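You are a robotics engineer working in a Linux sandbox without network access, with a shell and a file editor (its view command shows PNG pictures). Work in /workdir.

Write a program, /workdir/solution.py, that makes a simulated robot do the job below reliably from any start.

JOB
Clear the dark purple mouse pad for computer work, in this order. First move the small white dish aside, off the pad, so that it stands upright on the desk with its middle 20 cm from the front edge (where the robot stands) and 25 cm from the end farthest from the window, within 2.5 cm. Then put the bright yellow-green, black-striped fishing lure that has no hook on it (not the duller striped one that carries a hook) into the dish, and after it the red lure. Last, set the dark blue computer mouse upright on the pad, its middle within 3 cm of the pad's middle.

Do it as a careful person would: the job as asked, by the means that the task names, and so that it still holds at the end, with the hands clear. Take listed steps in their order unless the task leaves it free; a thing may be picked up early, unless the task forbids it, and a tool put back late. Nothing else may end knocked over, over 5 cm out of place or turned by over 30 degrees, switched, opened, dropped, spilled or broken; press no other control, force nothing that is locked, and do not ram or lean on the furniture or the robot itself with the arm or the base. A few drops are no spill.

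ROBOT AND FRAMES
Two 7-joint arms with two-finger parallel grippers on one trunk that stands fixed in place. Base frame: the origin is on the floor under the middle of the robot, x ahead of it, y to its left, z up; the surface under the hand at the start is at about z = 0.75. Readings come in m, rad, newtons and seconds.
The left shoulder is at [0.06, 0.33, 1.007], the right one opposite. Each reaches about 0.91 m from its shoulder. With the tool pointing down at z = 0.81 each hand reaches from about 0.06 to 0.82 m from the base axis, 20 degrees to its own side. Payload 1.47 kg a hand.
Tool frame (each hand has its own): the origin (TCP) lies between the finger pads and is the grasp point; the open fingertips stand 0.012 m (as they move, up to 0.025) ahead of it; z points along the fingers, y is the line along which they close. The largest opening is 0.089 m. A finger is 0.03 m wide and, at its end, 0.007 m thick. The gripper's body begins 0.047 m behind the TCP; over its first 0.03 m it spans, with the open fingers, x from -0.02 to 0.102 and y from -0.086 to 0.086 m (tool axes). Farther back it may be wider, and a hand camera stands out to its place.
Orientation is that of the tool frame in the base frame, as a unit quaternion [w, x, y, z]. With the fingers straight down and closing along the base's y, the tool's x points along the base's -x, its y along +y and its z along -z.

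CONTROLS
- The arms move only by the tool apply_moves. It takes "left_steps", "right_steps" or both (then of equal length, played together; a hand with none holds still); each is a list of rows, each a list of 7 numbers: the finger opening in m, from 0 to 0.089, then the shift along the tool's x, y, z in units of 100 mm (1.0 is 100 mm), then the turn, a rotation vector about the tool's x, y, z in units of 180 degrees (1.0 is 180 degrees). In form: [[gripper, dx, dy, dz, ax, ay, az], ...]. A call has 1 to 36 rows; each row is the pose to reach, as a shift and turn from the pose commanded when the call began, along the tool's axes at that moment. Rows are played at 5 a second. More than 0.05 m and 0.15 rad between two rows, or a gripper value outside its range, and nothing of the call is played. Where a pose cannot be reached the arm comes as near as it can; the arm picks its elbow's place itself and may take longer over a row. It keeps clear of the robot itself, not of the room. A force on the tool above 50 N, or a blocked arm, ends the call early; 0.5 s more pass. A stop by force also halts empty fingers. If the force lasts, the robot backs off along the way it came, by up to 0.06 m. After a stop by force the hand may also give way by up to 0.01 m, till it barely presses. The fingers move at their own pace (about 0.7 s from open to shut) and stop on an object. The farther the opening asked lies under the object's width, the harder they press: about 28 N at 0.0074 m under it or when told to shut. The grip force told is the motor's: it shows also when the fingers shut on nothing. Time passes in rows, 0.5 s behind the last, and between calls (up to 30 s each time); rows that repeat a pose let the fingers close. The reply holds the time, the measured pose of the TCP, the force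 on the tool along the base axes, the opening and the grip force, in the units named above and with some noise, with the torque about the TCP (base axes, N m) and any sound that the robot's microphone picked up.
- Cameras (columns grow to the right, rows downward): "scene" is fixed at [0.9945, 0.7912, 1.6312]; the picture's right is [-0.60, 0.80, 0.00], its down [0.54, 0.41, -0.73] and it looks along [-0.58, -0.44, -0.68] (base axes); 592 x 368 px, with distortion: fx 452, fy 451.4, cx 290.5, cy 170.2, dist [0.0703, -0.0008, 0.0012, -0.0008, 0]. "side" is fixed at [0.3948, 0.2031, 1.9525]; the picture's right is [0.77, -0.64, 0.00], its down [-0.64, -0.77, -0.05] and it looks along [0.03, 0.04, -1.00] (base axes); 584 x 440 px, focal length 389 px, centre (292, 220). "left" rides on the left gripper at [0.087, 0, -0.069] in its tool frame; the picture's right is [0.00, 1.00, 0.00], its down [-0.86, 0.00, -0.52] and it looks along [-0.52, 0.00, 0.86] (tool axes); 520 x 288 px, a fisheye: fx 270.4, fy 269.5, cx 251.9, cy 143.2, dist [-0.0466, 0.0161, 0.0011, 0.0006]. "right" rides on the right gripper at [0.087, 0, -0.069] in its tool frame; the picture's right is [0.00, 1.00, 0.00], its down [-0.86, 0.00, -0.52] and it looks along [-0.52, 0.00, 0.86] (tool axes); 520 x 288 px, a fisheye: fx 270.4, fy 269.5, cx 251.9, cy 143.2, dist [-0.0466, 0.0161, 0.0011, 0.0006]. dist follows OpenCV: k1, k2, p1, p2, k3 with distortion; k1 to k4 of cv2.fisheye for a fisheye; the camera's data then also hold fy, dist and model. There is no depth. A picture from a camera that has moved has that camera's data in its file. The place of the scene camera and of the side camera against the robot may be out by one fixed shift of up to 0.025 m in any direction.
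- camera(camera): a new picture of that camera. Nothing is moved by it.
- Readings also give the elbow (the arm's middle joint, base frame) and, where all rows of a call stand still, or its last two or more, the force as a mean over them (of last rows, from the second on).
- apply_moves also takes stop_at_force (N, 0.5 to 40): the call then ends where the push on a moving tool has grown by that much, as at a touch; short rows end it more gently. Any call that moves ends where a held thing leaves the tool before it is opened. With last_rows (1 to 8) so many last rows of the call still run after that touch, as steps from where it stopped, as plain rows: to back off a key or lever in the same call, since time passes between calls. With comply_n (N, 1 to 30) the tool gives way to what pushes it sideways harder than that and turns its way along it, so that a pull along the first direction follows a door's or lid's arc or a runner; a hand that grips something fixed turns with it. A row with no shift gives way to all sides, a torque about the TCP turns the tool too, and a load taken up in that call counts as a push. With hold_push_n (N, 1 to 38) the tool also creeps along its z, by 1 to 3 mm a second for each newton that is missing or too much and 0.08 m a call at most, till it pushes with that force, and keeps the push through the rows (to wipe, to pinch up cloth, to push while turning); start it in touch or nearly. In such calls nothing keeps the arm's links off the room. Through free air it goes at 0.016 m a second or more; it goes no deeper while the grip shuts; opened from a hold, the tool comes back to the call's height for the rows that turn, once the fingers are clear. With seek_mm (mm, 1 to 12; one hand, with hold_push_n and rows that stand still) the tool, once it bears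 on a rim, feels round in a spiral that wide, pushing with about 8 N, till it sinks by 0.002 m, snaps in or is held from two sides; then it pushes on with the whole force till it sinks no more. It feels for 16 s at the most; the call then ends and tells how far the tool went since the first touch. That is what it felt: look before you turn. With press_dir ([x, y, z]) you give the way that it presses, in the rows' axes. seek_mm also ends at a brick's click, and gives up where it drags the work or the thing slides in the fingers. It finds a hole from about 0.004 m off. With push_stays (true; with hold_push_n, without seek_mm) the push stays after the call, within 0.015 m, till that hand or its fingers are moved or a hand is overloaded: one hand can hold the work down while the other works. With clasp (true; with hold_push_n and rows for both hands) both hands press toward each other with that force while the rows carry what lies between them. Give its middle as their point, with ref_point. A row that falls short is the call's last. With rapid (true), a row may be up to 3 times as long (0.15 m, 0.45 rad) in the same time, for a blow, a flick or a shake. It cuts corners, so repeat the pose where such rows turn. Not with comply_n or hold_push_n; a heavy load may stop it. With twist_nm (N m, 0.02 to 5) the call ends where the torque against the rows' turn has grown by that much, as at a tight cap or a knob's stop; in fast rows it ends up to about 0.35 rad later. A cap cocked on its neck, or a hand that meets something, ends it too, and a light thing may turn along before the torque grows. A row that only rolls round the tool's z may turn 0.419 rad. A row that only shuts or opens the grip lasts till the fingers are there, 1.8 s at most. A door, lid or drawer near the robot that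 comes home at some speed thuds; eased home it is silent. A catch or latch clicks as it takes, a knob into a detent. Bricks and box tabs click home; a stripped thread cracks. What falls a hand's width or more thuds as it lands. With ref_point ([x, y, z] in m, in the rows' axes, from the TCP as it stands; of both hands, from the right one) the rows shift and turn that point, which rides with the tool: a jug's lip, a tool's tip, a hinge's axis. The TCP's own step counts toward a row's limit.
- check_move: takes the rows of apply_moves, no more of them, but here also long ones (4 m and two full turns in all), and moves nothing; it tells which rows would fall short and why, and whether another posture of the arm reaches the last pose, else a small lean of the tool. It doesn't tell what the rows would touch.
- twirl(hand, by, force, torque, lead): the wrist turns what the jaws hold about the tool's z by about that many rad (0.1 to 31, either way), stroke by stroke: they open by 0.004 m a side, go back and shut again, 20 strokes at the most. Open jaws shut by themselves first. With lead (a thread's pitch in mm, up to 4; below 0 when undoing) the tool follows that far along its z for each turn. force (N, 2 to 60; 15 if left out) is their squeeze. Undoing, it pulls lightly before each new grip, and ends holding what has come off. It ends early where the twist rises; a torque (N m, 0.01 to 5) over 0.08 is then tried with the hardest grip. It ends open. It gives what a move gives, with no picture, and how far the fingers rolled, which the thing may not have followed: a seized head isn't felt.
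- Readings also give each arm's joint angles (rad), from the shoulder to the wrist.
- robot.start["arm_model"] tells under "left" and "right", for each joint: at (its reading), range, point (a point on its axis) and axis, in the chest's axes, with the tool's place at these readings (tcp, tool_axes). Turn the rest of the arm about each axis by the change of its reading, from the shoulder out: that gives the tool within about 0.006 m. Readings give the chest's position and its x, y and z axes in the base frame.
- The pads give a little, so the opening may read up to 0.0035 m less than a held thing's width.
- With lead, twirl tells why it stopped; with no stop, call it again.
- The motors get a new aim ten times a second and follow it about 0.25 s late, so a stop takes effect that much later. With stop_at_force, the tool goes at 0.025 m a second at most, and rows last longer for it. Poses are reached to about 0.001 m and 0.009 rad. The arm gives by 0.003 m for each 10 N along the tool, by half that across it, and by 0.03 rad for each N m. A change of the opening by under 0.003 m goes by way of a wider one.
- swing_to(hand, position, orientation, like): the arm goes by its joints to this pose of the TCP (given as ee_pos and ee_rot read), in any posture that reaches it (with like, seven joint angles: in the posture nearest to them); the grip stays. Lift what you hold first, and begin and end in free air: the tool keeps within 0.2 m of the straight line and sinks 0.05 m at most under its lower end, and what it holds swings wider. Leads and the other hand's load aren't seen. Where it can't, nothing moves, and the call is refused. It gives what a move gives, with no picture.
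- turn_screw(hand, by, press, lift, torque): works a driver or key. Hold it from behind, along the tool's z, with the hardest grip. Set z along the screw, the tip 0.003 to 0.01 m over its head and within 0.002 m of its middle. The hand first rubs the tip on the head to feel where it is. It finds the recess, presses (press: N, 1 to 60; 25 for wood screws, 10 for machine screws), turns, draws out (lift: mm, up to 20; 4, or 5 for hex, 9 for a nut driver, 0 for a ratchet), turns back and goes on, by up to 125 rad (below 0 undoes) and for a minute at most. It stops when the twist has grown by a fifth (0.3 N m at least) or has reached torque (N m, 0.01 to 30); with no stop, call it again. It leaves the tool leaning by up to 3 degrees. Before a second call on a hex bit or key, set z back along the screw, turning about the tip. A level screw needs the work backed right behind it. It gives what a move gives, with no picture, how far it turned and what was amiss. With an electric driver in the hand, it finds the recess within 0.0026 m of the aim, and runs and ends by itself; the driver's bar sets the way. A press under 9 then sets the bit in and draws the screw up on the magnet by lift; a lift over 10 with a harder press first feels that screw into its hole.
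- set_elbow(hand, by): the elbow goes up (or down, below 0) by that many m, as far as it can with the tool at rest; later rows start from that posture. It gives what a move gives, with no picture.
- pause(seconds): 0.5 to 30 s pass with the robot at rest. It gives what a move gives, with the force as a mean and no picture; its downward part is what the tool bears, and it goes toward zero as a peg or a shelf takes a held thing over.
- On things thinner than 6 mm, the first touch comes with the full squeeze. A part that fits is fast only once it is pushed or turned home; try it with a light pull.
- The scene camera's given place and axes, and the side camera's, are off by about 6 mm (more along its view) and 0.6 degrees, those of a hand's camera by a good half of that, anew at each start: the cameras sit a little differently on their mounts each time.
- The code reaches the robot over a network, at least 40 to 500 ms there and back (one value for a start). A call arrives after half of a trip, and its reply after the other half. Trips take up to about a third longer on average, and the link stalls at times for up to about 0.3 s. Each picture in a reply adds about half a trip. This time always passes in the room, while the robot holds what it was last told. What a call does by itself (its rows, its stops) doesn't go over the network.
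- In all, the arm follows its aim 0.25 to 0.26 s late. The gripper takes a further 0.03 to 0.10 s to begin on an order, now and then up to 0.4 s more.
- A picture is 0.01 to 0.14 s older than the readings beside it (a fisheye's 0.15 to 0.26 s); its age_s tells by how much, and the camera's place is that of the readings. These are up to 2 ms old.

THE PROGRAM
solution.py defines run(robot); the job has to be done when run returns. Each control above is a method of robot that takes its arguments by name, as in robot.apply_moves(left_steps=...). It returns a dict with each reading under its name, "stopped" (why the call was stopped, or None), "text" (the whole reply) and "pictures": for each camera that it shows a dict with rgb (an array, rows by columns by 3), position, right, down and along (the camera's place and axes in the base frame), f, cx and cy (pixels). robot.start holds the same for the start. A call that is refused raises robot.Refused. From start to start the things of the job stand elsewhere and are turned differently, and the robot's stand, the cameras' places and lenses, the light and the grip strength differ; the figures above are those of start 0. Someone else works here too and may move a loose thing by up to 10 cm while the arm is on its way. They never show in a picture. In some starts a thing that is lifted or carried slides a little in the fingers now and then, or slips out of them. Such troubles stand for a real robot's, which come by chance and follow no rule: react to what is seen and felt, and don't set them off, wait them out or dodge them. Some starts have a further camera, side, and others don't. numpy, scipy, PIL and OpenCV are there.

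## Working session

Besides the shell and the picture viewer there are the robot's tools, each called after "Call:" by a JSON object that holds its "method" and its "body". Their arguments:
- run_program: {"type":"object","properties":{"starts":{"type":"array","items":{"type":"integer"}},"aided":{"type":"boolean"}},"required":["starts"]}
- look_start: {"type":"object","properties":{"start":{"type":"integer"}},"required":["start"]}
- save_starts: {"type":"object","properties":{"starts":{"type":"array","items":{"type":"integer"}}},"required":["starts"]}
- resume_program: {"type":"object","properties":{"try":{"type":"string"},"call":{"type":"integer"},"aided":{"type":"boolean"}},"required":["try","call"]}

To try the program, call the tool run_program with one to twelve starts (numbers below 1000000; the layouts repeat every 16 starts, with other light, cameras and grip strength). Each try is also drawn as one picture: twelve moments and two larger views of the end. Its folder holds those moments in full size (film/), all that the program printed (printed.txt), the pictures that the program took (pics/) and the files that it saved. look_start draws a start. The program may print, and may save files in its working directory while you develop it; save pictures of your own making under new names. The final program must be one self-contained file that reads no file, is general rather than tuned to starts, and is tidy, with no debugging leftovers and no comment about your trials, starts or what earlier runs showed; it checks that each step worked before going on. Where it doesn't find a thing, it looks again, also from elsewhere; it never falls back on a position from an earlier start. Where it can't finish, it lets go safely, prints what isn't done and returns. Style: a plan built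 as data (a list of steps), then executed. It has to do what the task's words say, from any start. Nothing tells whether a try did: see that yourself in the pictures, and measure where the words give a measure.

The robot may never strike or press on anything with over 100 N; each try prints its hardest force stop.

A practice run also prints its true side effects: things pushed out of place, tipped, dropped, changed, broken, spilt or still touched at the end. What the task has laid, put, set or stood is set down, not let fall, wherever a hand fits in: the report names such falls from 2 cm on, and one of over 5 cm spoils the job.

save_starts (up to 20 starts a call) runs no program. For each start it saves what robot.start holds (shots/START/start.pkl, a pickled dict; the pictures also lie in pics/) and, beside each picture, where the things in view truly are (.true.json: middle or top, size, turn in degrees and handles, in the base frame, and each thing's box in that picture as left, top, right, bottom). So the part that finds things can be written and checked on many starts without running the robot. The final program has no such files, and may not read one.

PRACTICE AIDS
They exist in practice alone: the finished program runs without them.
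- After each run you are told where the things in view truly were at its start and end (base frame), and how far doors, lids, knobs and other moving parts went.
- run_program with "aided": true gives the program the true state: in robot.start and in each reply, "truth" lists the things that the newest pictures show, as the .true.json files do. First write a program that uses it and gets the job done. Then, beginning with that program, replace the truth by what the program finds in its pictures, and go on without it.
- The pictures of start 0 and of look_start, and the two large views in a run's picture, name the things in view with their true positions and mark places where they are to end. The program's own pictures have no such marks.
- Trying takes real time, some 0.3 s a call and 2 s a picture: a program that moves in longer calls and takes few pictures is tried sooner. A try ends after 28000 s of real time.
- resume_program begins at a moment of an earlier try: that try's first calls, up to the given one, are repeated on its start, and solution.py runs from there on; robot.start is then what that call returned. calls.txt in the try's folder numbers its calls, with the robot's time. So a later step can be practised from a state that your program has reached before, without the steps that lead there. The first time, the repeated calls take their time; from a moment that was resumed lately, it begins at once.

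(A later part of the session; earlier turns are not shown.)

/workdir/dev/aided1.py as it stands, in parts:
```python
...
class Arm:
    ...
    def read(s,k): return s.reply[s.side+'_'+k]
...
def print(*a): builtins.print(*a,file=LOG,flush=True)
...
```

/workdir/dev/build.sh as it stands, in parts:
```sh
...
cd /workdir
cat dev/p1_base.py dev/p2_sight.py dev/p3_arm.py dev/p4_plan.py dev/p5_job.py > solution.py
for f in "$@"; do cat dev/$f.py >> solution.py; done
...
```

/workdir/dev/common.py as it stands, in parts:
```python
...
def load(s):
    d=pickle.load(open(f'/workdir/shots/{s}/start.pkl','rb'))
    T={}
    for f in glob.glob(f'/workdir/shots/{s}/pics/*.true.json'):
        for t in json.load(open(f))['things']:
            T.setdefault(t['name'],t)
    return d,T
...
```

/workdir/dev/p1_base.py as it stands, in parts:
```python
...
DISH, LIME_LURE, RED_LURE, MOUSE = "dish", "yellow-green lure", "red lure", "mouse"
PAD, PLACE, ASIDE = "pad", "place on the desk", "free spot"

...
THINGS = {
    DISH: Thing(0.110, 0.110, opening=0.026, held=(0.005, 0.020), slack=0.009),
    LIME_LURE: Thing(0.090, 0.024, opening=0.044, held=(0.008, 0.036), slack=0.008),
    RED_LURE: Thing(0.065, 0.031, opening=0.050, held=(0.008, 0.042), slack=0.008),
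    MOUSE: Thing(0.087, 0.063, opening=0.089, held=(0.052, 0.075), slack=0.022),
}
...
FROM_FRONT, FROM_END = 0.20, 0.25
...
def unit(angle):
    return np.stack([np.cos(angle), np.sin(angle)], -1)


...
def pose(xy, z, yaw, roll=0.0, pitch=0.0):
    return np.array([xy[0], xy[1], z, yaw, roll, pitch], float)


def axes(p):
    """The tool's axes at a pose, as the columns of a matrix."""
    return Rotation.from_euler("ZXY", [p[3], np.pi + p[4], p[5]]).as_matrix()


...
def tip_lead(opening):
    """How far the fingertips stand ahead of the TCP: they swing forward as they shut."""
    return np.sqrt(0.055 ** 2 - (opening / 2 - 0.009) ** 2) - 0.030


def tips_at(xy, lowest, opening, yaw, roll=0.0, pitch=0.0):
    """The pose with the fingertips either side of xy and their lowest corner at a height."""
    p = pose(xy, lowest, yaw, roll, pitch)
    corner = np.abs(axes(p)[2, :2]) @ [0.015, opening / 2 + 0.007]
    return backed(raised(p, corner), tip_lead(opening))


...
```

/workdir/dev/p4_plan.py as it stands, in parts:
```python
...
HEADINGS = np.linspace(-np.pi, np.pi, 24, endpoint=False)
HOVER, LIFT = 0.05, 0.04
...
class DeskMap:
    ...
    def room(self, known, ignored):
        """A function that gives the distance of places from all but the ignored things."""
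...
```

```bash
cd /workdir && cat dev/p3_arm.py dev/p4_plan.py
```

```text
# ---------------------------------------------------------------- moving

SHOULDER = np.array([0.06, 0.33, 1.007])
CAMERA_PLACE, CAMERA_AIM = np.array([0.087, 0, -0.069]), np.array([-0.517, 0, 0.856])
REST_JOINTS = [-0.26, -0.43, 0.0, 2.22, 0.0, 1.35, -0.26]
TRAVEL_Z = DESK_Z + 0.12


class Arm:
    """One arm; `at` is the pose it was last told, from which the next rows are reckoned."""

    def __init__(self, robot, side):
        self.robot, self.side, self.reply = robot, side, robot.start
        mirror = np.array([1, 1 if side == "left" else -1, 1])
        self.shoulder = SHOULDER * mirror
        self.rest = pose([0.40, 0.42] * mirror[:2], 1.05, 0.0)
        self.opening = FULL_OPENING
        self.at = self.measured()

    @property
    def width(self):
        return self.reply[self.side + "_grip_width"]

    @property
    def resting(self):
        return self.at is self.rest

    def measured(self):
        w, x, y, z = self.reply[self.side + "_ee_rot"]
        yaw, roll, pitch = Rotation.from_quat([x, y, z, w]).as_euler("ZXY")
        if abs(pitch) > np.pi / 2:
            yaw, roll, pitch = yaw + np.pi, np.pi - roll, wrap(pitch + np.pi)
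        return self.unwound(np.r_[self.reply[self.side + "_ee_pos"], yaw, wrap(roll - np.pi), pitch])

    def azimuth(self, xy):
        return bearing(xy[:2] - self.shoulder[:2])

    def unwound(self, p):
        """The same pose, its yaw counted so that the last joint turns within its range."""
        return pose(p, p[2], self.azimuth(p) + wrap(p[3] - self.azimuth(p)), p[4], p[5])

    def strain(self, p):
        """How awkward a pose is: the wrist near to or far from the shoulder, or much twisted."""
        along = axes(p)[:, 2]
        inward = -np.r_[unit(self.azimuth(p)), 0]
        inward -= along * (inward @ along)
        wrist = p[:3] - 0.247 * along + 0.076 * inward / np.linalg.norm(inward)
        reach = np.linalg.norm(wrist - self.shoulder)
        twist = abs(wrap(p[3] - self.azimuth(p)))
        excess = np.maximum(0, [(0.24 - reach) / 0.06, (reach - 0.59) / 0.03, (twist - 2.0) / 0.3])
        return excess @ excess + 0.2 * twist ** 2 + (0 if 0.145 < reach < 0.635 else HOPELESS)

    def viewpoint(self, xy, height):
        """An easy pose from which the camera looks nearly straight down on a place."""
        def aimed(pitch):
            p = pose(xy, DESK_Z, self.azimuth(xy), 0.0, pitch)
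            ray = axes(p) @ CAMERA_AIM
            return p + np.r_[ray * height / ray[2] - axes(p) @ CAMERA_PLACE, 0, 0, 0]
        return min(map(aimed, np.arange(0, 1, 0.1)), key=lambda p: self.strain(p) + 3 * (p[5] - 0.45) ** 2)

    def divide(self, path, step, turn):
        poses = []
        for a, b in zip([self.at, *path], path):
            count = max(np.linalg.norm((b - a)[:3]) / step, np.abs(b - a)[3:].sum() / turn)
            poses += list(np.linspace(a, b, int(count) + 2)[1:])
        return poses

    def rows(self, poses):
        inverse = axes(self.at).T
        return {self.side + "_steps": [
            np.r_[self.opening, inverse @ (p - self.at)[:3] * 10,
                  Rotation.from_matrix(inverse @ axes(p)).as_rotvec() / np.pi].tolist() for p in poses]}

    def reaches(self, path):
        rows = self.rows(self.divide(path, 0.1, 0.5))
        try:
            return "short" not in self.robot.check_move(**rows)["text"]
        except self.robot.Refused:
            return False

    def move(self, *path, step=0.04, turn=0.13, touch=None, rest=1):
        """Follow a path, stopping at a push of `touch` newtons; tells whether the hand arrived."""
        poses = self.divide(path, step, turn) + [path[-1]] * rest
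        guard = {"stop_at_force": touch} if touch else {}
        for first in range(0, len(poses), 36):
            part = poses[first:first + 36]
            self.reply = self.robot.apply_moves(**self.rows(part), **guard)
            stopped, now = self.reply["stopped"], self.measured()
            told = np.array(self.divide(part, 0.0005, 0.005) if stopped else part[-1:])
            miss = np.linalg.norm(wrap(told - now) * [1, 1, 1, 0.1, 0.1, 0.1], axis=1)
            if stopped and "as much as was asked" not in stopped:
                self.at = now
                raise Setback(stopped)
            self.at = told[miss.argmin()] if miss.min() < 0.005 else now
            if stopped or self.at is now:
                return False
        return True

    def way_to(self, p):
        """A path to a pose that crosses the desk above everything on it."""
        return [raised(q, TRAVEL_Z - q[2]) for q in (self.at, p) if q[2] < TRAVEL_Z] + [p]

    def grip(self, opening):
        self.opening = opening
        self.move(self.at, rest=3)
        return self.width

    def look(self):
        picture = self.robot.camera(camera=self.side)["pictures"][self.side]
        return View(picture, self.measured(), self.width)

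    def retire(self):
        """Take the empty hand up and aside, into the arm's easiest posture."""
        if self.resting:
            return
        if self.at[2] < TRAVEL_Z + 0.05:
            self.move(raised(self.at, TRAVEL_Z + 0.05 - self.at[2]))
        x, y, z, w = Rotation.from_matrix(axes(self.rest)).as_quat().tolist()
        try:
            self.reply = self.robot.swing_to(hand=self.side, position=self.rest[:3].tolist(),
                                             orientation=[w, x, y, z], like=REST_JOINTS)
            self.at = self.measured() if self.reply["stopped"] else self.rest
        except self.robot.Refused:
            self.move(self.rest)


# ---------------------------------------------------------------- choosing grasps and ways

Transfer = namedtuple("Transfer", "arm grasp via release")
HEADINGS = np.linspace(-np.pi, np.pi, 24, endpoint=False)
HOVER, LIFT = 0.05, 0.04
HOPELESS = 30.0


class DeskMap:
    """Which parts of the desk are bare, kept up to date from the hands' pictures."""
    CELL = 0.004

    def __init__(self):
        self.xy, self.bare = None, False

    def update(self, view):
        patch = Patch(view, WORK_MIDDLE, WORK_SPAN, DESK_Z + 0.01, self.CELL)
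        bare = patch.wood | patch.morph(patch.purple, cv2.MORPH_OPEN, 0.03)
        fresh = patch.seen & (view.steepness(patch.xy) > 0.7)
        self.xy = patch.xy
        self.bare = np.where(fresh, patch.morph(bare, cv2.MORPH_CLOSE, 0.012), self.bare)

    def footprint(self, name, seen, margin=0.0):
        thing, offsets = THINGS[name], self.xy - seen.xy
        along = np.maximum(0, np.abs(offsets @ unit(seen.heading)) - (thing.length - thing.width) / 2)
        return np.hypot(along, offsets @ unit(seen.heading + np.pi / 2)) < thing.width / 2 + margin

    def room(self, known, ignored):
        """A function that gives the distance of places from all but the ignored things."""
        bare = self.bare.copy()
        for name in ignored:
            bare |= self.footprint(name, known[name], 0.3 * THINGS[name].width + 0.006)
        for name in known.keys() & THINGS.keys() - set(ignored):
            bare &= ~self.footprint(name, known[name])
        gaps = (ndimage.distance_transform_edt(bare) - ndimage.distance_transform_edt(~bare)) * self.CELL
        return lambda xy: ndimage.map_coordinates(
            gaps.T, (xy - self.xy[0, 0]).T / self.CELL, order=1, mode="nearest")


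def hand_points(opening):
    """Points on the outside of the hand, in the tool's frame."""
    body = list(product((-0.035, 0.10), (-0.05, 0.0, 0.05), (-0.06, -0.10)))
    return np.vstack([*finger_parts(opening), body])


def load_points(name, seen, grasp):
    """Points round a thing's underside, in the frame of the tool that grasps it."""
    thing, ring = THINGS[name], unit(HEADINGS[::2]) / 2
    frame = np.array([thing.length * unit(seen.heading), thing.width * unit(seen.heading + np.pi / 2)])
    return (np.c_[seen.xy + ring @ frame, np.full(len(ring), DESK_Z)] - grasp[:3]) @ axes(grasp)


def crowding(room, p, points):
    """How near the low ones of some points of the tool come to other things at a pose."""
    points = p[:3] + points @ axes(p).T
    nearness = 1 - room(points[points[:, 2] < DESK_Z + LIFT + 0.008, :2]) / 0.02
    return np.sum(np.maximum(0, nearness) ** 2) / 2


def grasps(name, seen, surface):
    """The ways to take hold of a thing, each with a price for its leans and offsets."""
    opening = THINGS[name].opening
    if name == DISH:
        # The fingers lie along the dish's sloping wall, so that it stays level when pinched.
        for heading, side in product(HEADINGS, (-1, 1)):
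            yield 0.0, pose(seen.xy - 0.0635 * unit(heading), surface + 0.0315,
                            heading - side * np.pi / 2, side * np.radians(50))
    elif name == MOUSE:
        for flip, pitch in product((0, np.pi), np.arange(0, 0.8, 0.15)):
            yield 2 * pitch ** 2, tips_at(seen.xy, surface + 0.006, THINGS[name].width,
                                          seen.heading + flip, 0.0, pitch)
    else:
        leans = product((0, -0.17, 0.17), (0, -0.2, 0.2, 0.4))
        for (roll, pitch), flip, shift in product(leans, (0, np.pi), (0, -0.012, 0.012)):
            price = 8 * abs(roll) + 3 * abs(pitch) + 100 * abs(shift)
            yield price, tips_at(seen.xy + shift * unit(seen.heading), surface, opening,
                                 seen.heading + flip, roll, pitch)


def spots_in_dish(dish, neighbour):
    """Where a lure may be laid in the dish: off its middle, and alongside the other lure."""
    if neighbour is None:
        return [Sighting(dish.xy + 0.010 * unit(h + np.pi / 2), h, SURE) for h in HEADINGS]
    across = unit(neighbour.heading + np.pi / 2)
    offset = (neighbour.xy - dish.xy) @ across
    xy = dish.xy - across * np.copysign(np.clip(0.031 - abs(offset), 0.010, 0.024), offset)
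    return [Sighting(xy, neighbour.heading + flip, SURE) for flip in (0, np.pi)]


def following(p, old, new):
    """A hand's pose once the thing that it holds has gone from one sighting to another."""
    turn, lever = new.heading - old.heading, p[:2] - old.xy
    xy = new.xy + np.linalg.norm(lever) * unit(bearing(lever) + turn)
    return pose(xy, p[2], p[3] + turn, p[4], p[5])


def best_via(arm, room, start, end, points):
    """The pose to pass on a carry, so that the way is short, easy and over bare desk."""
    across = np.r_[unit(bearing(end - start) + np.pi / 2), 0, 0, 0, 0]

    def cost(via):
        way = np.r_[np.linspace(start, via, 10), np.linspace(via, end, 10)]
        bother = np.mean([arm.strain(p) + crowding(room, p, points) for p in way])
        return (distance(start, via) + distance(via, end)) * (5 + bother)
    detours = product((0.25, 0.5, 0.75), np.linspace(-0.18, 0.18, 13))
    return min((start + share * (end - start) + out * across for share, out in detours), key=cost)
```

```bash
cd /workdir && cat dev/p5_job.py dev/tail.py
```

```text
# ---------------------------------------------------------------- the job

LOOKOUTS = {"left": 0.28, "right": -0.18}
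LOOKOUT_SHIFTS = [(0.0, 0.0), (0.05, 0.10), (-0.04, -0.08)]
LOOK_SPAN = 0.19
BED_IN_DISH = 0.016


class Job:
    """Carries out steps with two arms, from what their cameras show."""

    def __init__(self, robot):
        self.robot = robot
        self.arms = [Arm(robot, side) for side in LOOKOUTS]
        self.desk = DeskMap()
        self.known = {}
        self.passed = set()
        self.misses = []

    # Finding things.

    def engage(self, arm):
        """Give one arm the desk; the other keeps out of its way."""
        for other in self.arms:
            if other is not arm:
                other.retire()

    def look_from(self, arm, p):
        self.engage(arm)
        arm.opening = FULL_OPENING
        arm.move(*arm.way_to(p), rest=2)
        view = arm.look()
        self.desk.update(view)
        return view

    def look_at(self, name, xy):
        if name == PLACE:
            return self.look_from(self.arms[1], pose(xy + [0.02, -0.08], 1.08, 0.0, 0.0, 0.05))
        views = [(arm, arm.viewpoint(xy, 0.30 if name == PAD else 0.24)) for arm in self.arms]
        return self.look_from(*min(views, key=lambda v: v[0].strain(v[1]) + 0.7 * v[0].resting))

    def survey(self, shift):
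        """Pictures of the near and the far half of the desk, taken with each hand."""
        self.engage(None)
        return [self.look_from(arm, pose(np.add((x, LOOKOUTS[arm.side]), shift), 1.08, 0.0, 0.0, pitch))
                for arm in self.arms for x, pitch in ((0.42, 0.05), (0.52, 0.70))]

    def candidates(self, name, views):
        return sorted((s for view in views for s in sightings(view, name)), key=lambda s: -s.score)

    def guesses(self, name):
        """Places to look for a thing: where it last was, then what other cameras suggest."""
        if name in self.known:
            yield self.known[name].xy
        for shift in LOOKOUT_SHIFTS[1:]:
            views = self.survey(shift)
            self.engage(None)
            views += [View(self.robot.camera(camera=camera)["pictures"][camera])
                      for camera in ("scene", "side") if camera in self.robot.start["pictures"]]
            offered = []
            for seen in self.candidates(name, views):
                if len(offered) < 3 and all(distance(seen.xy, xy) > 0.06 for xy in offered):
                    offered.append(seen.xy)
                    yield seen.xy

    def spot(self, view, name, xy):
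        """Note where a view shows a thing, if it does so beyond doubt."""
        area = () if name == PLACE else (xy, LOOK_SPAN)
        found = sightings(view, name, *area)
        if name in LURES:
            found = [*find_in_dish(view, name, self.known[DISH].xy), *found]
        if not found or found[0].score < SURE:
            return False
        self.known[name] = found[0]
        return True

    def locate(self, name):
        """Find a thing from close above; returns the view that shows it."""
        for xy in self.guesses(name):
            for _ in range(3):
                view = self.look_at(name, xy)
                if not self.spot(view, name, xy):
                    break
                if distance(self.known[name].xy, xy) < 0.04:
                    return view
                xy = self.known[name].xy
        raise LookupError(f"the {name} was not found")

    def is_near(self, name, other, reach):
        return {name, other} <= self.known.keys() and distance(self.known[name].xy, self.known[other].xy) < reach

    def is_done(self, step):
        """Look whether a step's thing is at its goal."""
        view = self.locate(step.goal)
        if not self.spot(view, step.thing, self.known[step.goal].xy) and self.is_near(*step[:2], 0.1):
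            self.locate(step.thing)
        done = self.is_near(step.thing, step.goal, step.limit if step in self.passed else step.aim)
        self.passed = self.passed | {step} if done else self.passed - {step}
        return done

    # Planning a transfer.

    def surface(self, xy):
        on_pad = PAD in self.known and distance(xy, self.known[PAD].xy) < PAD_SIDES[0] / 2
        return DESK_Z + PAD_HEIGHT * on_pad

    def spots(self, name, goal, room):
        """The places and headings with which a thing may be set down at a goal."""
        if goal == DISH:
            others = [self.known[lure] for lure in LURES if lure != name and self.is_near(lure, DISH, DISH_RADIUS)]
            return spots_in_dish(self.known[DISH], others[0] if others else None)
        if goal == ASIDE:
            places = self.known[PLACE].xy + np.mgrid[-0.05:0.16:0.02, 0.17:0.34:0.02].reshape(2, -1).T
            xy = places[room(places).argmax()]
        else:
            xy = self.known[goal].xy
        return [Sighting(xy, heading, SURE) for heading in HEADINGS]

    def plan(self, name, goal):
        """The easiest transfer of a thing to a goal that an arm can make, or None."""
        seen, hand = self.known[name], hand_points(THINGS[name].opening)
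        room = self.desk.room(self.known, [name])
        way_room = self.desk.room(self.known, [name, DISH, *LURES]) if goal == DISH else room
        spots, floor = self.spots(name, goal, room), self.surface(seen.xy)
        rise = self.surface(spots[0].xy) - floor + BED_IN_DISH * (goal == DISH)
        options = []
        for arm in self.arms:
            holds = []
            for price, grasp in grasps(name, seen, floor):
                price += 2 * sum(np.abs(wrap(grasp - miss)).max() < 0.02 for _, miss in self.misses)
                holds.append((price + arm.strain(grasp) + crowding(room, grasp, hand), arm.unwound(grasp)))
            for (price, grasp), spot in product(sorted(holds, key=lambda h: h[0])[:16], spots):
                release = arm.unwound(raised(following(grasp, seen, spot), rise))
                price += arm.strain(release) + crowding(way_room, release, hand)
                options.append((price + 0.2 * abs(release[3] - grasp[3]) + 0.3 * arm.resting, arm, grasp, release))
        for price, arm, grasp, release in sorted(options, key=lambda o: o[0])[:12]:
            if price > HOPELESS:
                break
            start, end = raised(grasp, LIFT), raised(release, LIFT - max(0, rise))
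            via = best_via(arm, way_room, start, end, np.vstack([hand, load_points(name, seen, grasp)]))
            self.engage(arm)
            if arm.reaches([*arm.way_to(backed(grasp, HOVER)), grasp, start, via, end, release]):
                return Transfer(arm, grasp, via, release)
        return None

    # Handling things.

    def take(self, name, arm, grasp):
        """Come down on a thing, make sure that it is still there, and shut the jaws on it."""
        thing, seen = THINGS[name], self.known[name]
        hover = backed(grasp, HOVER)
        arm.opening = thing.opening
        if not (arm.move(*arm.way_to(raised(hover, 0.04))) and arm.move(hover, step=0.01, touch=6, rest=2)):
            raise Setback(f"the hand did not get over the {name}")
        if self.spot(arm.look(), name, seen.xy):
            now = self.known[name]
            now = now._replace(heading=seen.heading + wrap(now.heading - seen.heading, np.pi))
            if distance(now.xy, seen.xy) > 0.02 or abs(now.heading - seen.heading) > 0.5:
                raise Setback(f"the {name} has been moved")
            if name in LURES:
                grasp = following(grasp, seen, now)
        elif not any(distance(seen.xy, xy) < 0.01 for xy, _ in self.misses):
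            raise Setback(f"the {name} is no longer in sight")
        depth = 0.004 if name in LURES else 0.0
        arm.move(backed(grasp, 0.03), raised(grasp, -depth), step=0.004, touch=3.5)
        if np.linalg.norm((arm.at - grasp)[:3]) > 0.006:
            raise Setback(f"the fingers met something on their way to the {name}")
        if name in LURES:
            arm.move(raised(arm.at, 0.002))
        if not thing.held[0] < arm.grip(0.0) < thing.held[1]:
            arm.grip(thing.opening)
            raise Setback(f"the jaws did not close on the {name}")

    def carry(self, name, arm, *path, step):
        arrived = arm.move(*path, step=step, turn=0.08, rest=2)
        if arm.width < THINGS[name].held[0]:
            raise Setback(f"the {name} has slipped out of the fingers")
        if not arrived:
            raise Setback(f"the arm fell short with the {name}")

    def set_down(self, name, arm, expected, lowest):
        """Lower the held thing till it rests, and let go; an early touch is felt for again."""
        bottom = raised(arm.at, lowest - 0.008 - arm.at[2])
        try:
            arm.move(bottom, step=0.003, touch=2.5 if name in LURES else 3.5)
            if arm.at[2] > expected + 0.008:
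                arm.move(bottom, step=0.003, touch=4)
        finally:
            arm.grip(min(arm.width + THINGS[name].slack, FULL_OPENING))

    def has_moved(self, view, goal):
        before = self.known[goal]
        return goal in (DISH, PAD) and self.spot(view, goal, before.xy) \
            and distance(self.known[goal].xy, before.xy) > 0.02

    def transfer(self, name, goal):
        """Take a thing to a goal, by way of a free spot if no arm can do it in one go."""
        plan = self.plan(name, goal)
        if plan is None:
            goal, plan = ASIDE, self.plan(name, ASIDE)
        if plan is None:
            raise Setback(f"no hand can get at the {name}")
        arm, grasp, via, release = plan
        seen = self.known[name]
        try:
            self.take(name, arm, grasp)
            start, end = raised(arm.at, LIFT), pose(release, via[2], *release[3:])
            self.carry(name, arm, start, step=0.012)
            self.carry(name, arm, via, end, step=0.025)
            if goal != ASIDE and self.has_moved(arm.look(), goal):
                self.carry(name, arm, via, start, step=0.025)
                raise Setback(f"the {goal} has been moved")
            self.set_down(name, arm, release[2], grasp[2] - PAD_HEIGHT)
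        except Setback:
            self.misses.append((seen.xy, grasp))
            raise
        finally:
            self.let_go(name, arm, grasp, seen)

    def let_go(self, name, arm, grasp, seen):
        """Leave a thing resting where the hand now is, and draw the fingers back from it."""
        if arm.opening == 0 and arm.width > THINGS[name].held[0]:
            self.set_down(name, arm, grasp[2], grasp[2] - PAD_HEIGHT)
        if distance(arm.at, grasp) > 0.06:
            hands = [Sighting(p[:2], p[3], SURE) for p in (grasp, arm.at)]
            left_at = following(pose(seen.xy, DESK_Z, seen.heading), *hands)
            self.known[name] = Sighting(left_at[:2], left_at[3], LIKELY)
        arm.move(backed(arm.at, HOVER), step=0.012)

    def carry_out(self, step):
        """Move a step's thing to its goal, or first what lies on the dish's place to a free spot."""
        view = self.locate(step.thing)
        if step.goal == PLACE:
            inside = {lure: seen for lure in LURES for seen in find_in_dish(view, lure, self.known[DISH].xy)}
            self.known.update(inside)
            for name in (MOUSE, *LURES):
                if name not in inside and self.is_near(name, PLACE, DISH_RADIUS + THINGS[name].length / 2):
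                    self.locate(name)
                    return self.transfer(name, ASIDE)
        return self.transfer(step.thing, step.goal)

    def execute(self, steps):
        """Work on the first step that is not done, until a look at each shows them all done."""
        views = self.survey(LOOKOUT_SHIFTS[0])
        for name in FINDERS:
            for seen in self.candidates(name, views)[:1]:
                self.known[name] = seen
        for attempts_left in range(MOST_ATTEMPTS, -1, -1):
            try:
                self.engage(None)
                step = next((step for step in steps if not self.is_done(step)), None)
                if step is None or not attempts_left:
                    return
                self.carry_out(step)
            except Setback as setback:
                print(f"Trying anew: {setback}.")


def run(robot):
    job = Job(robot)
    try:
        job.execute(PLAN)
    except (LookupError, Setback, robot.Refused) as reason:
        print(f"Giving up: {reason}.")
    job.engage(None)
    for step in PLAN:
        print(f"{step.thing} -> {step.goal}: {'done' if step in job.passed else 'NOT DONE'}")


# ================================================================ dev logging
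import pickle, traceback, time as _time
_LOG = open("log.txt", "w"); _DATA = []; _T = {}
def _log(*a): print(*a, file=_LOG, flush=True)
_TN = {DISH: "trinket dish", LIME_LURE: "lime lure", RED_LURE: "red lure", MOUSE: "computer mouse", PAD: "mouse pad"}
def _f(p): return "[" + " ".join("%.3f" % v for v in p) + "]"
def _truth(name):
    if name == PLACE:
        return np.array(_T["desk front"]["top"][:2]) + [0.065, -0.37] if "desk front" in _T else None
    return np.array(_T[_TN[name]]["centre"][:2]) if _TN[name] in _T else None
def _state(name):
    t = _T.get(_TN[name]); return "" if not t else "%s yaw %s tilt %s" % (_f(t["centre"]), t["yaw"], t["tilt"])
class _Spy:
    def __init__(s, robot): s.r = robot; s.start = robot.start; s.Refused = robot.Refused; s.note(robot.start); s.n = 0; s.clock = 0
    def note(s, r):
        _T.update({t["name"]: t for t in r.get("truth", [])}); s.clock = r.get("clock", 0); return r
    def __getattr__(s, k):
        def call(**kw):
            r = s.note(getattr(s.r, k)(**kw)); s.n += 1
            if k == "check_move" and "short" in r["text"]: _log("   check:", r["text"][:150])
            if r.get("stopped") and "as much as was asked" not in r["stopped"]: _log("   STOP call", s.n, r["stopped"])
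            return r
        return call
def _wrapm(cls, name, after):
    old = getattr(cls, name)
    def new(self, *a, **k):
        r = old(self, *a, **k); after(self, r, *a, **k); return r
    setattr(cls, name, new)
def _spot(self, r, view, name, xy):
    t = _truth(name)
    if _DATA: _DATA[-1]["asked"].append((name, xy, r))
    if r: s = self.known[name]; _log("  spot", name, _f(s.xy), "h %.0f sc %.2f" % (np.degrees(s.heading), s.score), "" if t is None else "err %.0f" % (1000 * distance(s.xy, t)))
    else: _log("  spot", name, "none", "pic", len(_DATA) - 1, "" if t is None else _f(t))
_wrapm(Job, "spot", _spot)
_wrapm(Arm, "look", lambda self, r: _DATA.append(dict(tag=str(self.robot.n), cam=self.side, pic=r.picture, known=dict(_T), asked=[], at=self.measured(), width=self.width)))
_wrapm(Job, "is_done", lambda self, r, step: _log("is_done", step.thing, r))
_wrapm(Job, "plan", lambda self, r, name, goal: _log("PLAN call", self.robot.n, name, goal, r and (r.arm.side, _f(r.grasp), _f(r.via), _f(r.release), "strain %.1f %.1f" % (r.arm.strain(r.grasp), r.arm.strain(r.release)))))
_wrapm(Job, "take", lambda self, r, name, arm, g: _log("  took w %.4f dz %.4f" % (arm.width, arm.at[2] - g[2]), _state(name), np.round(arm.reply[arm.side + "_joint angles"], 1)))
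_wrapm(Job, "carry", lambda self, r, name, arm, *p, **k: _log("  carried w %.4f" % arm.width, _state(name), np.round(arm.reply[arm.side + "_joint angles"], 1)))
_wrapm(Job, "set_down", lambda self, r, name, arm, e, l: _log("  set down dz %.4f" % (arm.at[2] - e), _state(name)))
_wrapm(Job, "let_go", lambda self, r, name, *a: _log("  let go", _state(name)))
_wrapm(Arm, "move", lambda self, r, *p, **k: r or k.get("touch") or _log("   SHORT", _f(p[-1]), _f(self.at)))
_run = run
def run(robot):
    spy = _Spy(robot); t0 = _time.process_time()
    try: _run(spy)
    except Exception: _log(traceback.format_exc()); raise
    finally:
        _log("calls", spy.n, "clock", spy.clock, "cpu %.0f" % (_time.process_time() - t0)); pickle.dump(_DATA, open("data2.pkl", "wb"))
```

```bash
cd /workdir && cat dev/common.py dev/lib2.py dev/summ.py dev/show2.py; ls shots | tr '\n' ' '; python3 - <<'E'
import json,glob,numpy as np
for s in list(range(16))+[112,113]:
    T={}
    for f in glob.glob(f'shots/{s}/pics/*.true.json'):
        d=json.load(open(f))
        d=d if isinstance(d,list) else d.get('things',d)
        for t in d: T[t['name']]=t
    o=f'{s:3d} '
    for n in ['trinket dish','lime lure','red lure','computer mouse','mouse pad']:
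        t=T.get(n)
        if t:
            c=np.array(t['centre'][:2]); rl=np.linalg.norm(c-[.06,.33]); rr=np.linalg.norm(c-[.06,-.33])
            o+=f"{n[:5]}({c[0]:.2f},{c[1]:.2f},y{t['yaw']:.0f},r{rl:.2f}/{rr:.2f}) "
    if 'desk front' in T: o+=str(np.round(np.array(T['desk front']['top'][:2])+[.065,-.37],2))
    print(o)
E
```

```text
import pickle, json, glob, numpy as np, cv2, os
def load(s):
    d=pickle.load(open(f'/workdir/shots/{s}/start.pkl','rb'))
    T={}
    for f in glob.glob(f'/workdir/shots/{s}/pics/*.true.json'):
        for t in json.load(open(f))['things']:
            T.setdefault(t['name'],t)
    return d,T
def save(n,rgb): cv2.imwrite(n,np.ascontiguousarray(rgb[...,::-1]))
import sys,pickle,glob
exec(''.join(open(f'/workdir/dev/{p}.py').read() for p in ('p1_base','p2_sight','p3_arm','p4_plan','p5_job')))
TN={DISH:"trinket dish",LIME_LURE:"lime lure",RED_LURE:"red lure",MOUSE:"computer mouse",PAD:"mouse pad"}
def data2(pat):
    for f in sorted(glob.glob(f'/workdir/runs/{pat}/data2.pkl')): yield f.split('/')[-2],pickle.load(open(f,'rb'))
def mk(d): return View(d['pic'],d['at'],d['width'])
import sys,glob,re
for f in sorted(glob.glob(f'/workdir/runs/{sys.argv[1]}*/log.txt')):
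    print('==',f.split('/')[-2]); L=open(f).read().splitlines()
    for l in L:
        if l.startswith('PLAN'):
            m=re.findall(r"'(.*?)'",l)
            print(' ',l.split('(')[0][5:], *( [m[0][0],m[1],'->',' '.join(m[3].split()[3:4]),m[4]] if m else []))
        elif 'STOP' in l or 'SHORT' in l or 'check:' in l or 'Error' in l or l.startswith('calls'): print(l[:170])
        elif 'set down' in l: print('    ',l.strip()[4:])
        elif 'carried' in l and int(float(l.split('tilt ')[1].split()[0]))>6: print('    ',l.strip()[:70])
        elif ' err ' in l and int(l.split('err ')[1])>11: print('    ',l.strip())
import sys,pickle,cv2,numpy as np,glob
ims=[]
for a in sys.argv[1:]:
    run,idx=a.split(':'); run=glob.glob(f'/workdir/runs/{run}')[0]; D=pickle.load(open(run+'/data2.pkl','rb'))
    for i in idx.split(','):
        d=D[int(i)]; im=d['pic']['rgb'][...,::-1].copy(); im=cv2.resize(im,(520,288))
        cv2.putText(im,f"{run[-8:]} {i} {d['cam']}",(4,14),0,0.5,(0,255,255),1); ims.append(im)
cols=min(3,len(ims))
while len(ims)%cols: ims.append(ims[0]*0)
cv2.imwrite('/workdir/dev/a.png',np.vstack([np.hstack(ims[i:i+cols]) for i in range(0,len(ims),cols)]))
0 1 10 100 101 102 103 104 105 106 107 108 109 11 110 111 112 113 114 115 116 117 118 119 12 120 121 122 123 124 125 126 127 128 129 13 130 131 132 133 134 135 136 137 138 139 14 15 2 3 4 5 6 7 8 9   0 trink(0.71,0.16,y-90,r0.67/0.81) lime (0.24,0.26,y89,r0.19/0.61) red l(0.66,-0.15,y10,r0.77/0.63) compu(0.40,0.23,y29,r0.36/0.65) mouse(0.71,0.16,y-90,r0.67/0.81) [ 0.4  -0.05]
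  1 trink(0.71,0.06,y-90,r0.71/0.76) lime (0.44,0.33,y-79,r0.38/0.76) red l(0.60,-0.33,y32,r0.85/0.54) compu(0.32,0.08,y122,r0.36/0.48) mouse(0.71,0.06,y-91,r0.71/0.76) [ 0.4  -0.15]
  2 trink(0.71,0.10,y-90,r0.69/0.78) lime (0.23,0.19,y-135,r0.22/0.55) red l(0.60,-0.09,y-128,r0.69/0.59) compu(0.35,0.10,y-100,r0.37/0.52) mouse(0.71,0.10,y-91,r0.69/0.78) [ 0.4 -0.1]
  3 trink(0.71,0.15,y-90,r0.67/0.81) lime (0.26,0.10,y-176,r0.30/0.48) red l(0.54,-0.13,y16,r0.66/0.52) compu(0.42,0.30,y106,r0.36/0.73) mouse(0.71,0.15,y-91,r0.67/0.81) [ 0.4  -0.05]
  4 trink(0.71,0.06,y-90,r0.70/0.76) lime (0.24,0.04,y11,r0.34/0.42) red l(0.53,-0.21,y131,r0.72/0.49) compu(0.45,0.08,y-57,r0.46/0.57) mouse(0.71,0.06,y-90,r0.70/0.76) [ 0.4  -0.15]
  5 trink(0.71,0.15,y-90,r0.67/0.81) lime (0.31,0.33,y128,r0.25/0.70) red l(0.53,-0.12,y86,r0.65/0.52) compu(0.41,0.36,y106,r0.35/0.77) mouse(0.71,0.15,y-91,r0.67/0.81) [ 0.4  -0.05]
  6 trink(0.71,0.06,y-90,r0.71/0.76) lime (0.26,0.08,y-62,r0.32/0.46) red l(0.69,-0.12,y93,r0.77/0.66) compu(0.27,-0.05,y-78,r0.43/0.35) mouse(0.71,0.06,y-91,r0.71/0.76) [ 0.4  -0.15]
  7 trink(0.71,0.10,y-90,r0.69/0.78) lime (0.25,0.27,y-40,r0.20/0.63) red l(0.50,-0.06,y-90,r0.59/0.52) compu(0.33,0.07,y17,r0.38/0.48) mouse(0.71,0.10,y-91,r0.69/0.78) [ 0.4 -0.1]
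  8 trink(0.71,0.10,y-90,r0.69/0.78) lime (0.42,0.19,y158,r0.39/0.63) red l(0.59,-0.25,y109,r0.79/0.54) compu(0.35,0.07,y153,r0.39/0.49) mouse(0.71,0.10,y-91,r0.69/0.78) [ 0.4 -0.1]
  9 trink(0.71,0.10,y-90,r0.69/0.78) lime (0.34,0.37,y-49,r0.28/0.75) red l(0.55,-0.18,y28,r0.71/0.51) compu(0.25,0.12,y116,r0.28/0.49) mouse(0.71,0.10,y-91,r0.69/0.78) [ 0.4 -0.1]
 10 trink(0.71,0.11,y-90,r0.69/0.78) lime (0.26,0.27,y-50,r0.21/0.63) red l(0.66,-0.12,y-152,r0.75/0.64) compu(0.31,0.14,y-166,r0.31/0.54) mouse(0.71,0.11,y-90,r0.69/0.78) [ 0.4 -0.1]
 11 trink(0.76,0.10,y-90,r0.74/0.82) lime (0.29,0.35,y79,r0.23/0.71) red l(0.58,-0.11,y148,r0.68/0.56) compu(0.46,0.20,y83,r0.42/0.66) mouse(0.76,0.10,y-91,r0.74/0.82) [ 0.45 -0.1 ]
 12 trink(0.76,0.10,y-90,r0.74/0.82) lime (0.35,0.25,y18,r0.31/0.65) red l(0.64,-0.08,y-22,r0.71/0.63) compu(0.36,0.11,y130,r0.37/0.53) mouse(0.76,0.10,y-91,r0.74/0.82) [ 0.45 -0.1 ]
 13 trink(0.71,0.10,y-90,r0.69/0.78) lime (0.39,0.48,y143,r0.36/0.87) red l(0.71,-0.08,y-177,r0.77/0.70) compu(0.34,0.08,y61,r0.38/0.50) mouse(0.71,0.10,y-91,r0.69/0.78) [ 0.4 -0.1]
 14 trink(0.76,0.06,y-90,r0.75/0.80) lime (0.34,0.41,y174,r0.29/0.79) red l(0.60,-0.21,y-138,r0.76/0.55) compu(0.38,0.04,y58,r0.43/0.48) mouse(0.76,0.06,y-91,r0.75/0.80) [ 0.45 -0.15]
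 15 trink(0.71,0.11,y-90,r0.69/0.78) lime (0.31,0.21,y-80,r0.28/0.60) red l(0.61,-0.07,y-24,r0.68/0.61) compu(0.40,0.11,y-21,r0.41/0.56) mouse(0.71,0.11,y-90,r0.69/0.78) [ 0.4 -0.1]
112 trink(0.71,0.15,y-90,r0.67/0.81) lime (0.24,0.26,y89,r0.19/0.61) red l(0.66,-0.15,y10,r0.77/0.63) compu(0.40,0.23,y29,r0.36/0.65) mouse(0.71,0.15,y-91,r0.67/0.81) [ 0.4  -0.05]
113 trink(0.71,0.06,y-90,r0.71/0.76) lime (0.44,0.33,y-79,r0.38/0.76) red l(0.60,-0.33,y32,r0.85/0.54) compu(0.32,0.08,y122,r0.36/0.48) mouse(0.71,0.06,y-91,r0.71/0.76) [ 0.4  -0.15]
```

```bash
cd /workdir && cp -r dev dev_bak_$(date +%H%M) 2>/dev/null; python3 - <<'E'
import re
def sub(path, old, new):
    s=open(path).read()
    assert s.count(old)==1, (path, old[:60], s.count(old))
    open(path,'w').write(s.replace(old,new))

sub('dev/p1_base.py','PAD, PLACE, ASIDE = "pad", "place on the desk", "free spot"','PAD, PLACE = "pad", "place on the desk"')

# ---- arm
sub('dev/p3_arm.py','''            self.at = told[miss.argmin()] if miss.min() < 0.005 else now
            if stopped or self.at is now:
                return False
''','''            astray = miss.min() > 0.012 or "out of reach" in self.reply["text"]
            self.at = now if astray else told[miss.argmin()]
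            if stopped or astray:
                return False
''')

# ---- plan
sub('dev/p4_plan.py','''HOVER, LIFT = 0.05, 0.04
HOPELESS = 30.0
''','''HOVER, LIFT = 0.05, 0.04
PUSH_LENGTH, PUSH_OPENING = 0.07, 0.016
AWKWARD, HOPELESS = 7.0, 30.0
''')
sub('dev/p4_plan.py','''    def room(self, known, ignored):
        """A function that gives the distance of places from all but the ignored things."""
        bare = self.bare.copy()
''','''    def room(self, known, ignored, overhang=False):
        """A function that gives the distance of places from all but the ignored things.

        What lies before the desk's front edge counts as room only where an overhang is allowed.
        """
        depth = FROM_FRONT + (self.xy - known[PLACE].xy) @ unit(known[PLACE].heading)
        bare = np.where(depth < 0.015, overhang, self.bare)
''')
sub('dev/p4_plan.py','''        leans = product((0, -0.17, 0.17), (0, -0.2, 0.2, 0.4))
        for (roll, pitch), flip, shift in product(leans, (0, np.pi), (0, -0.012, 0.012)):
            price = 8 * abs(roll) + 3 * abs(pitch) + 100 * abs(shift)
            yield price, tips_at(seen.xy + shift * unit(seen.heading), surface, opening,
                                 seen.heading + flip, roll, pitch)
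''','''        # A lure is so flat that both fingertips have to be right down on the desk.
        for pitch, flip, shift in product((0, -0.1, 0.1, 0.2), (0, np.pi), (0, -0.012, 0.012)):
            yaw = seen.heading + flip
            xy = seen.xy + (shift + 0.04 * pitch) * unit(yaw)
            yield 20 * abs(pitch) + 100 * abs(shift), tips_at(xy, surface, opening, yaw, 0.0, pitch)


def pushes(name, seen, surface):
    """The ways to slide a thing a little: a price, the hand's first and last pose, the new place."""
    thing = THINGS[name]
    for heading, quarter, pitch in product(HEADINGS, range(4), (0, -0.2, 0.2, -0.4, 0.4)):
        lengthwise = (thing.length - thing.width) / 2 * abs(np.cos(heading - seen.heading))
        behind = seen.xy - (thing.width / 2 + lengthwise + 0.028 + 0.03 * abs(pitch)) * unit(heading)
        first, last = (tips_at(behind + way * unit(heading), surface + 0.002, PUSH_OPENING,
                               heading + quarter * np.pi / 2, 0.0, pitch) for way in (0, PUSH_LENGTH + 0.013))
        yield 3 * abs(pitch) + 60 * lengthwise, first, last, seen.xy + PUSH_LENGTH * unit(heading)
''')
E
python3 - <<'E'
exec(open('/workdir/dev/lib2.py').read())
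print(axes(pose([0,0],0,0,0,0.2)))
print(tips_at([0,0],0.75,0.044,0,0,0.2), tips_at([0,0],0.75,0.044,0,0,0.0))
for w in (0.0,0.016,0.023,0.031,0.044,0.05,0.089): print(w, tip_lead(w))
E
```

```text
[[ 9.80066578e-01  1.54074396e-33  1.98669331e-01]
 [ 2.43299760e-17 -1.00000000e+00 -1.20023540e-16]
 [ 1.98669331e-01  1.22464680e-16 -9.80066578e-01]]
[-4.65711841e-03  2.81353863e-18  7.75954326e-01  0.00000000e+00
  0.00000000e+00  2.00000000e-01] [0.00000000e+00 2.87076276e-18 7.73441557e-01 0.00000000e+00
 0.00000000e+00 0.00000000e+00]
0.0 0.024258639865002145
0.016 0.024990908339470076
0.023 0.024943152439589777
0.031 0.024614558498627453
0.044 0.023441556863549554
0.05 0.022621288467691472
0.089 0.01200892762258994
```

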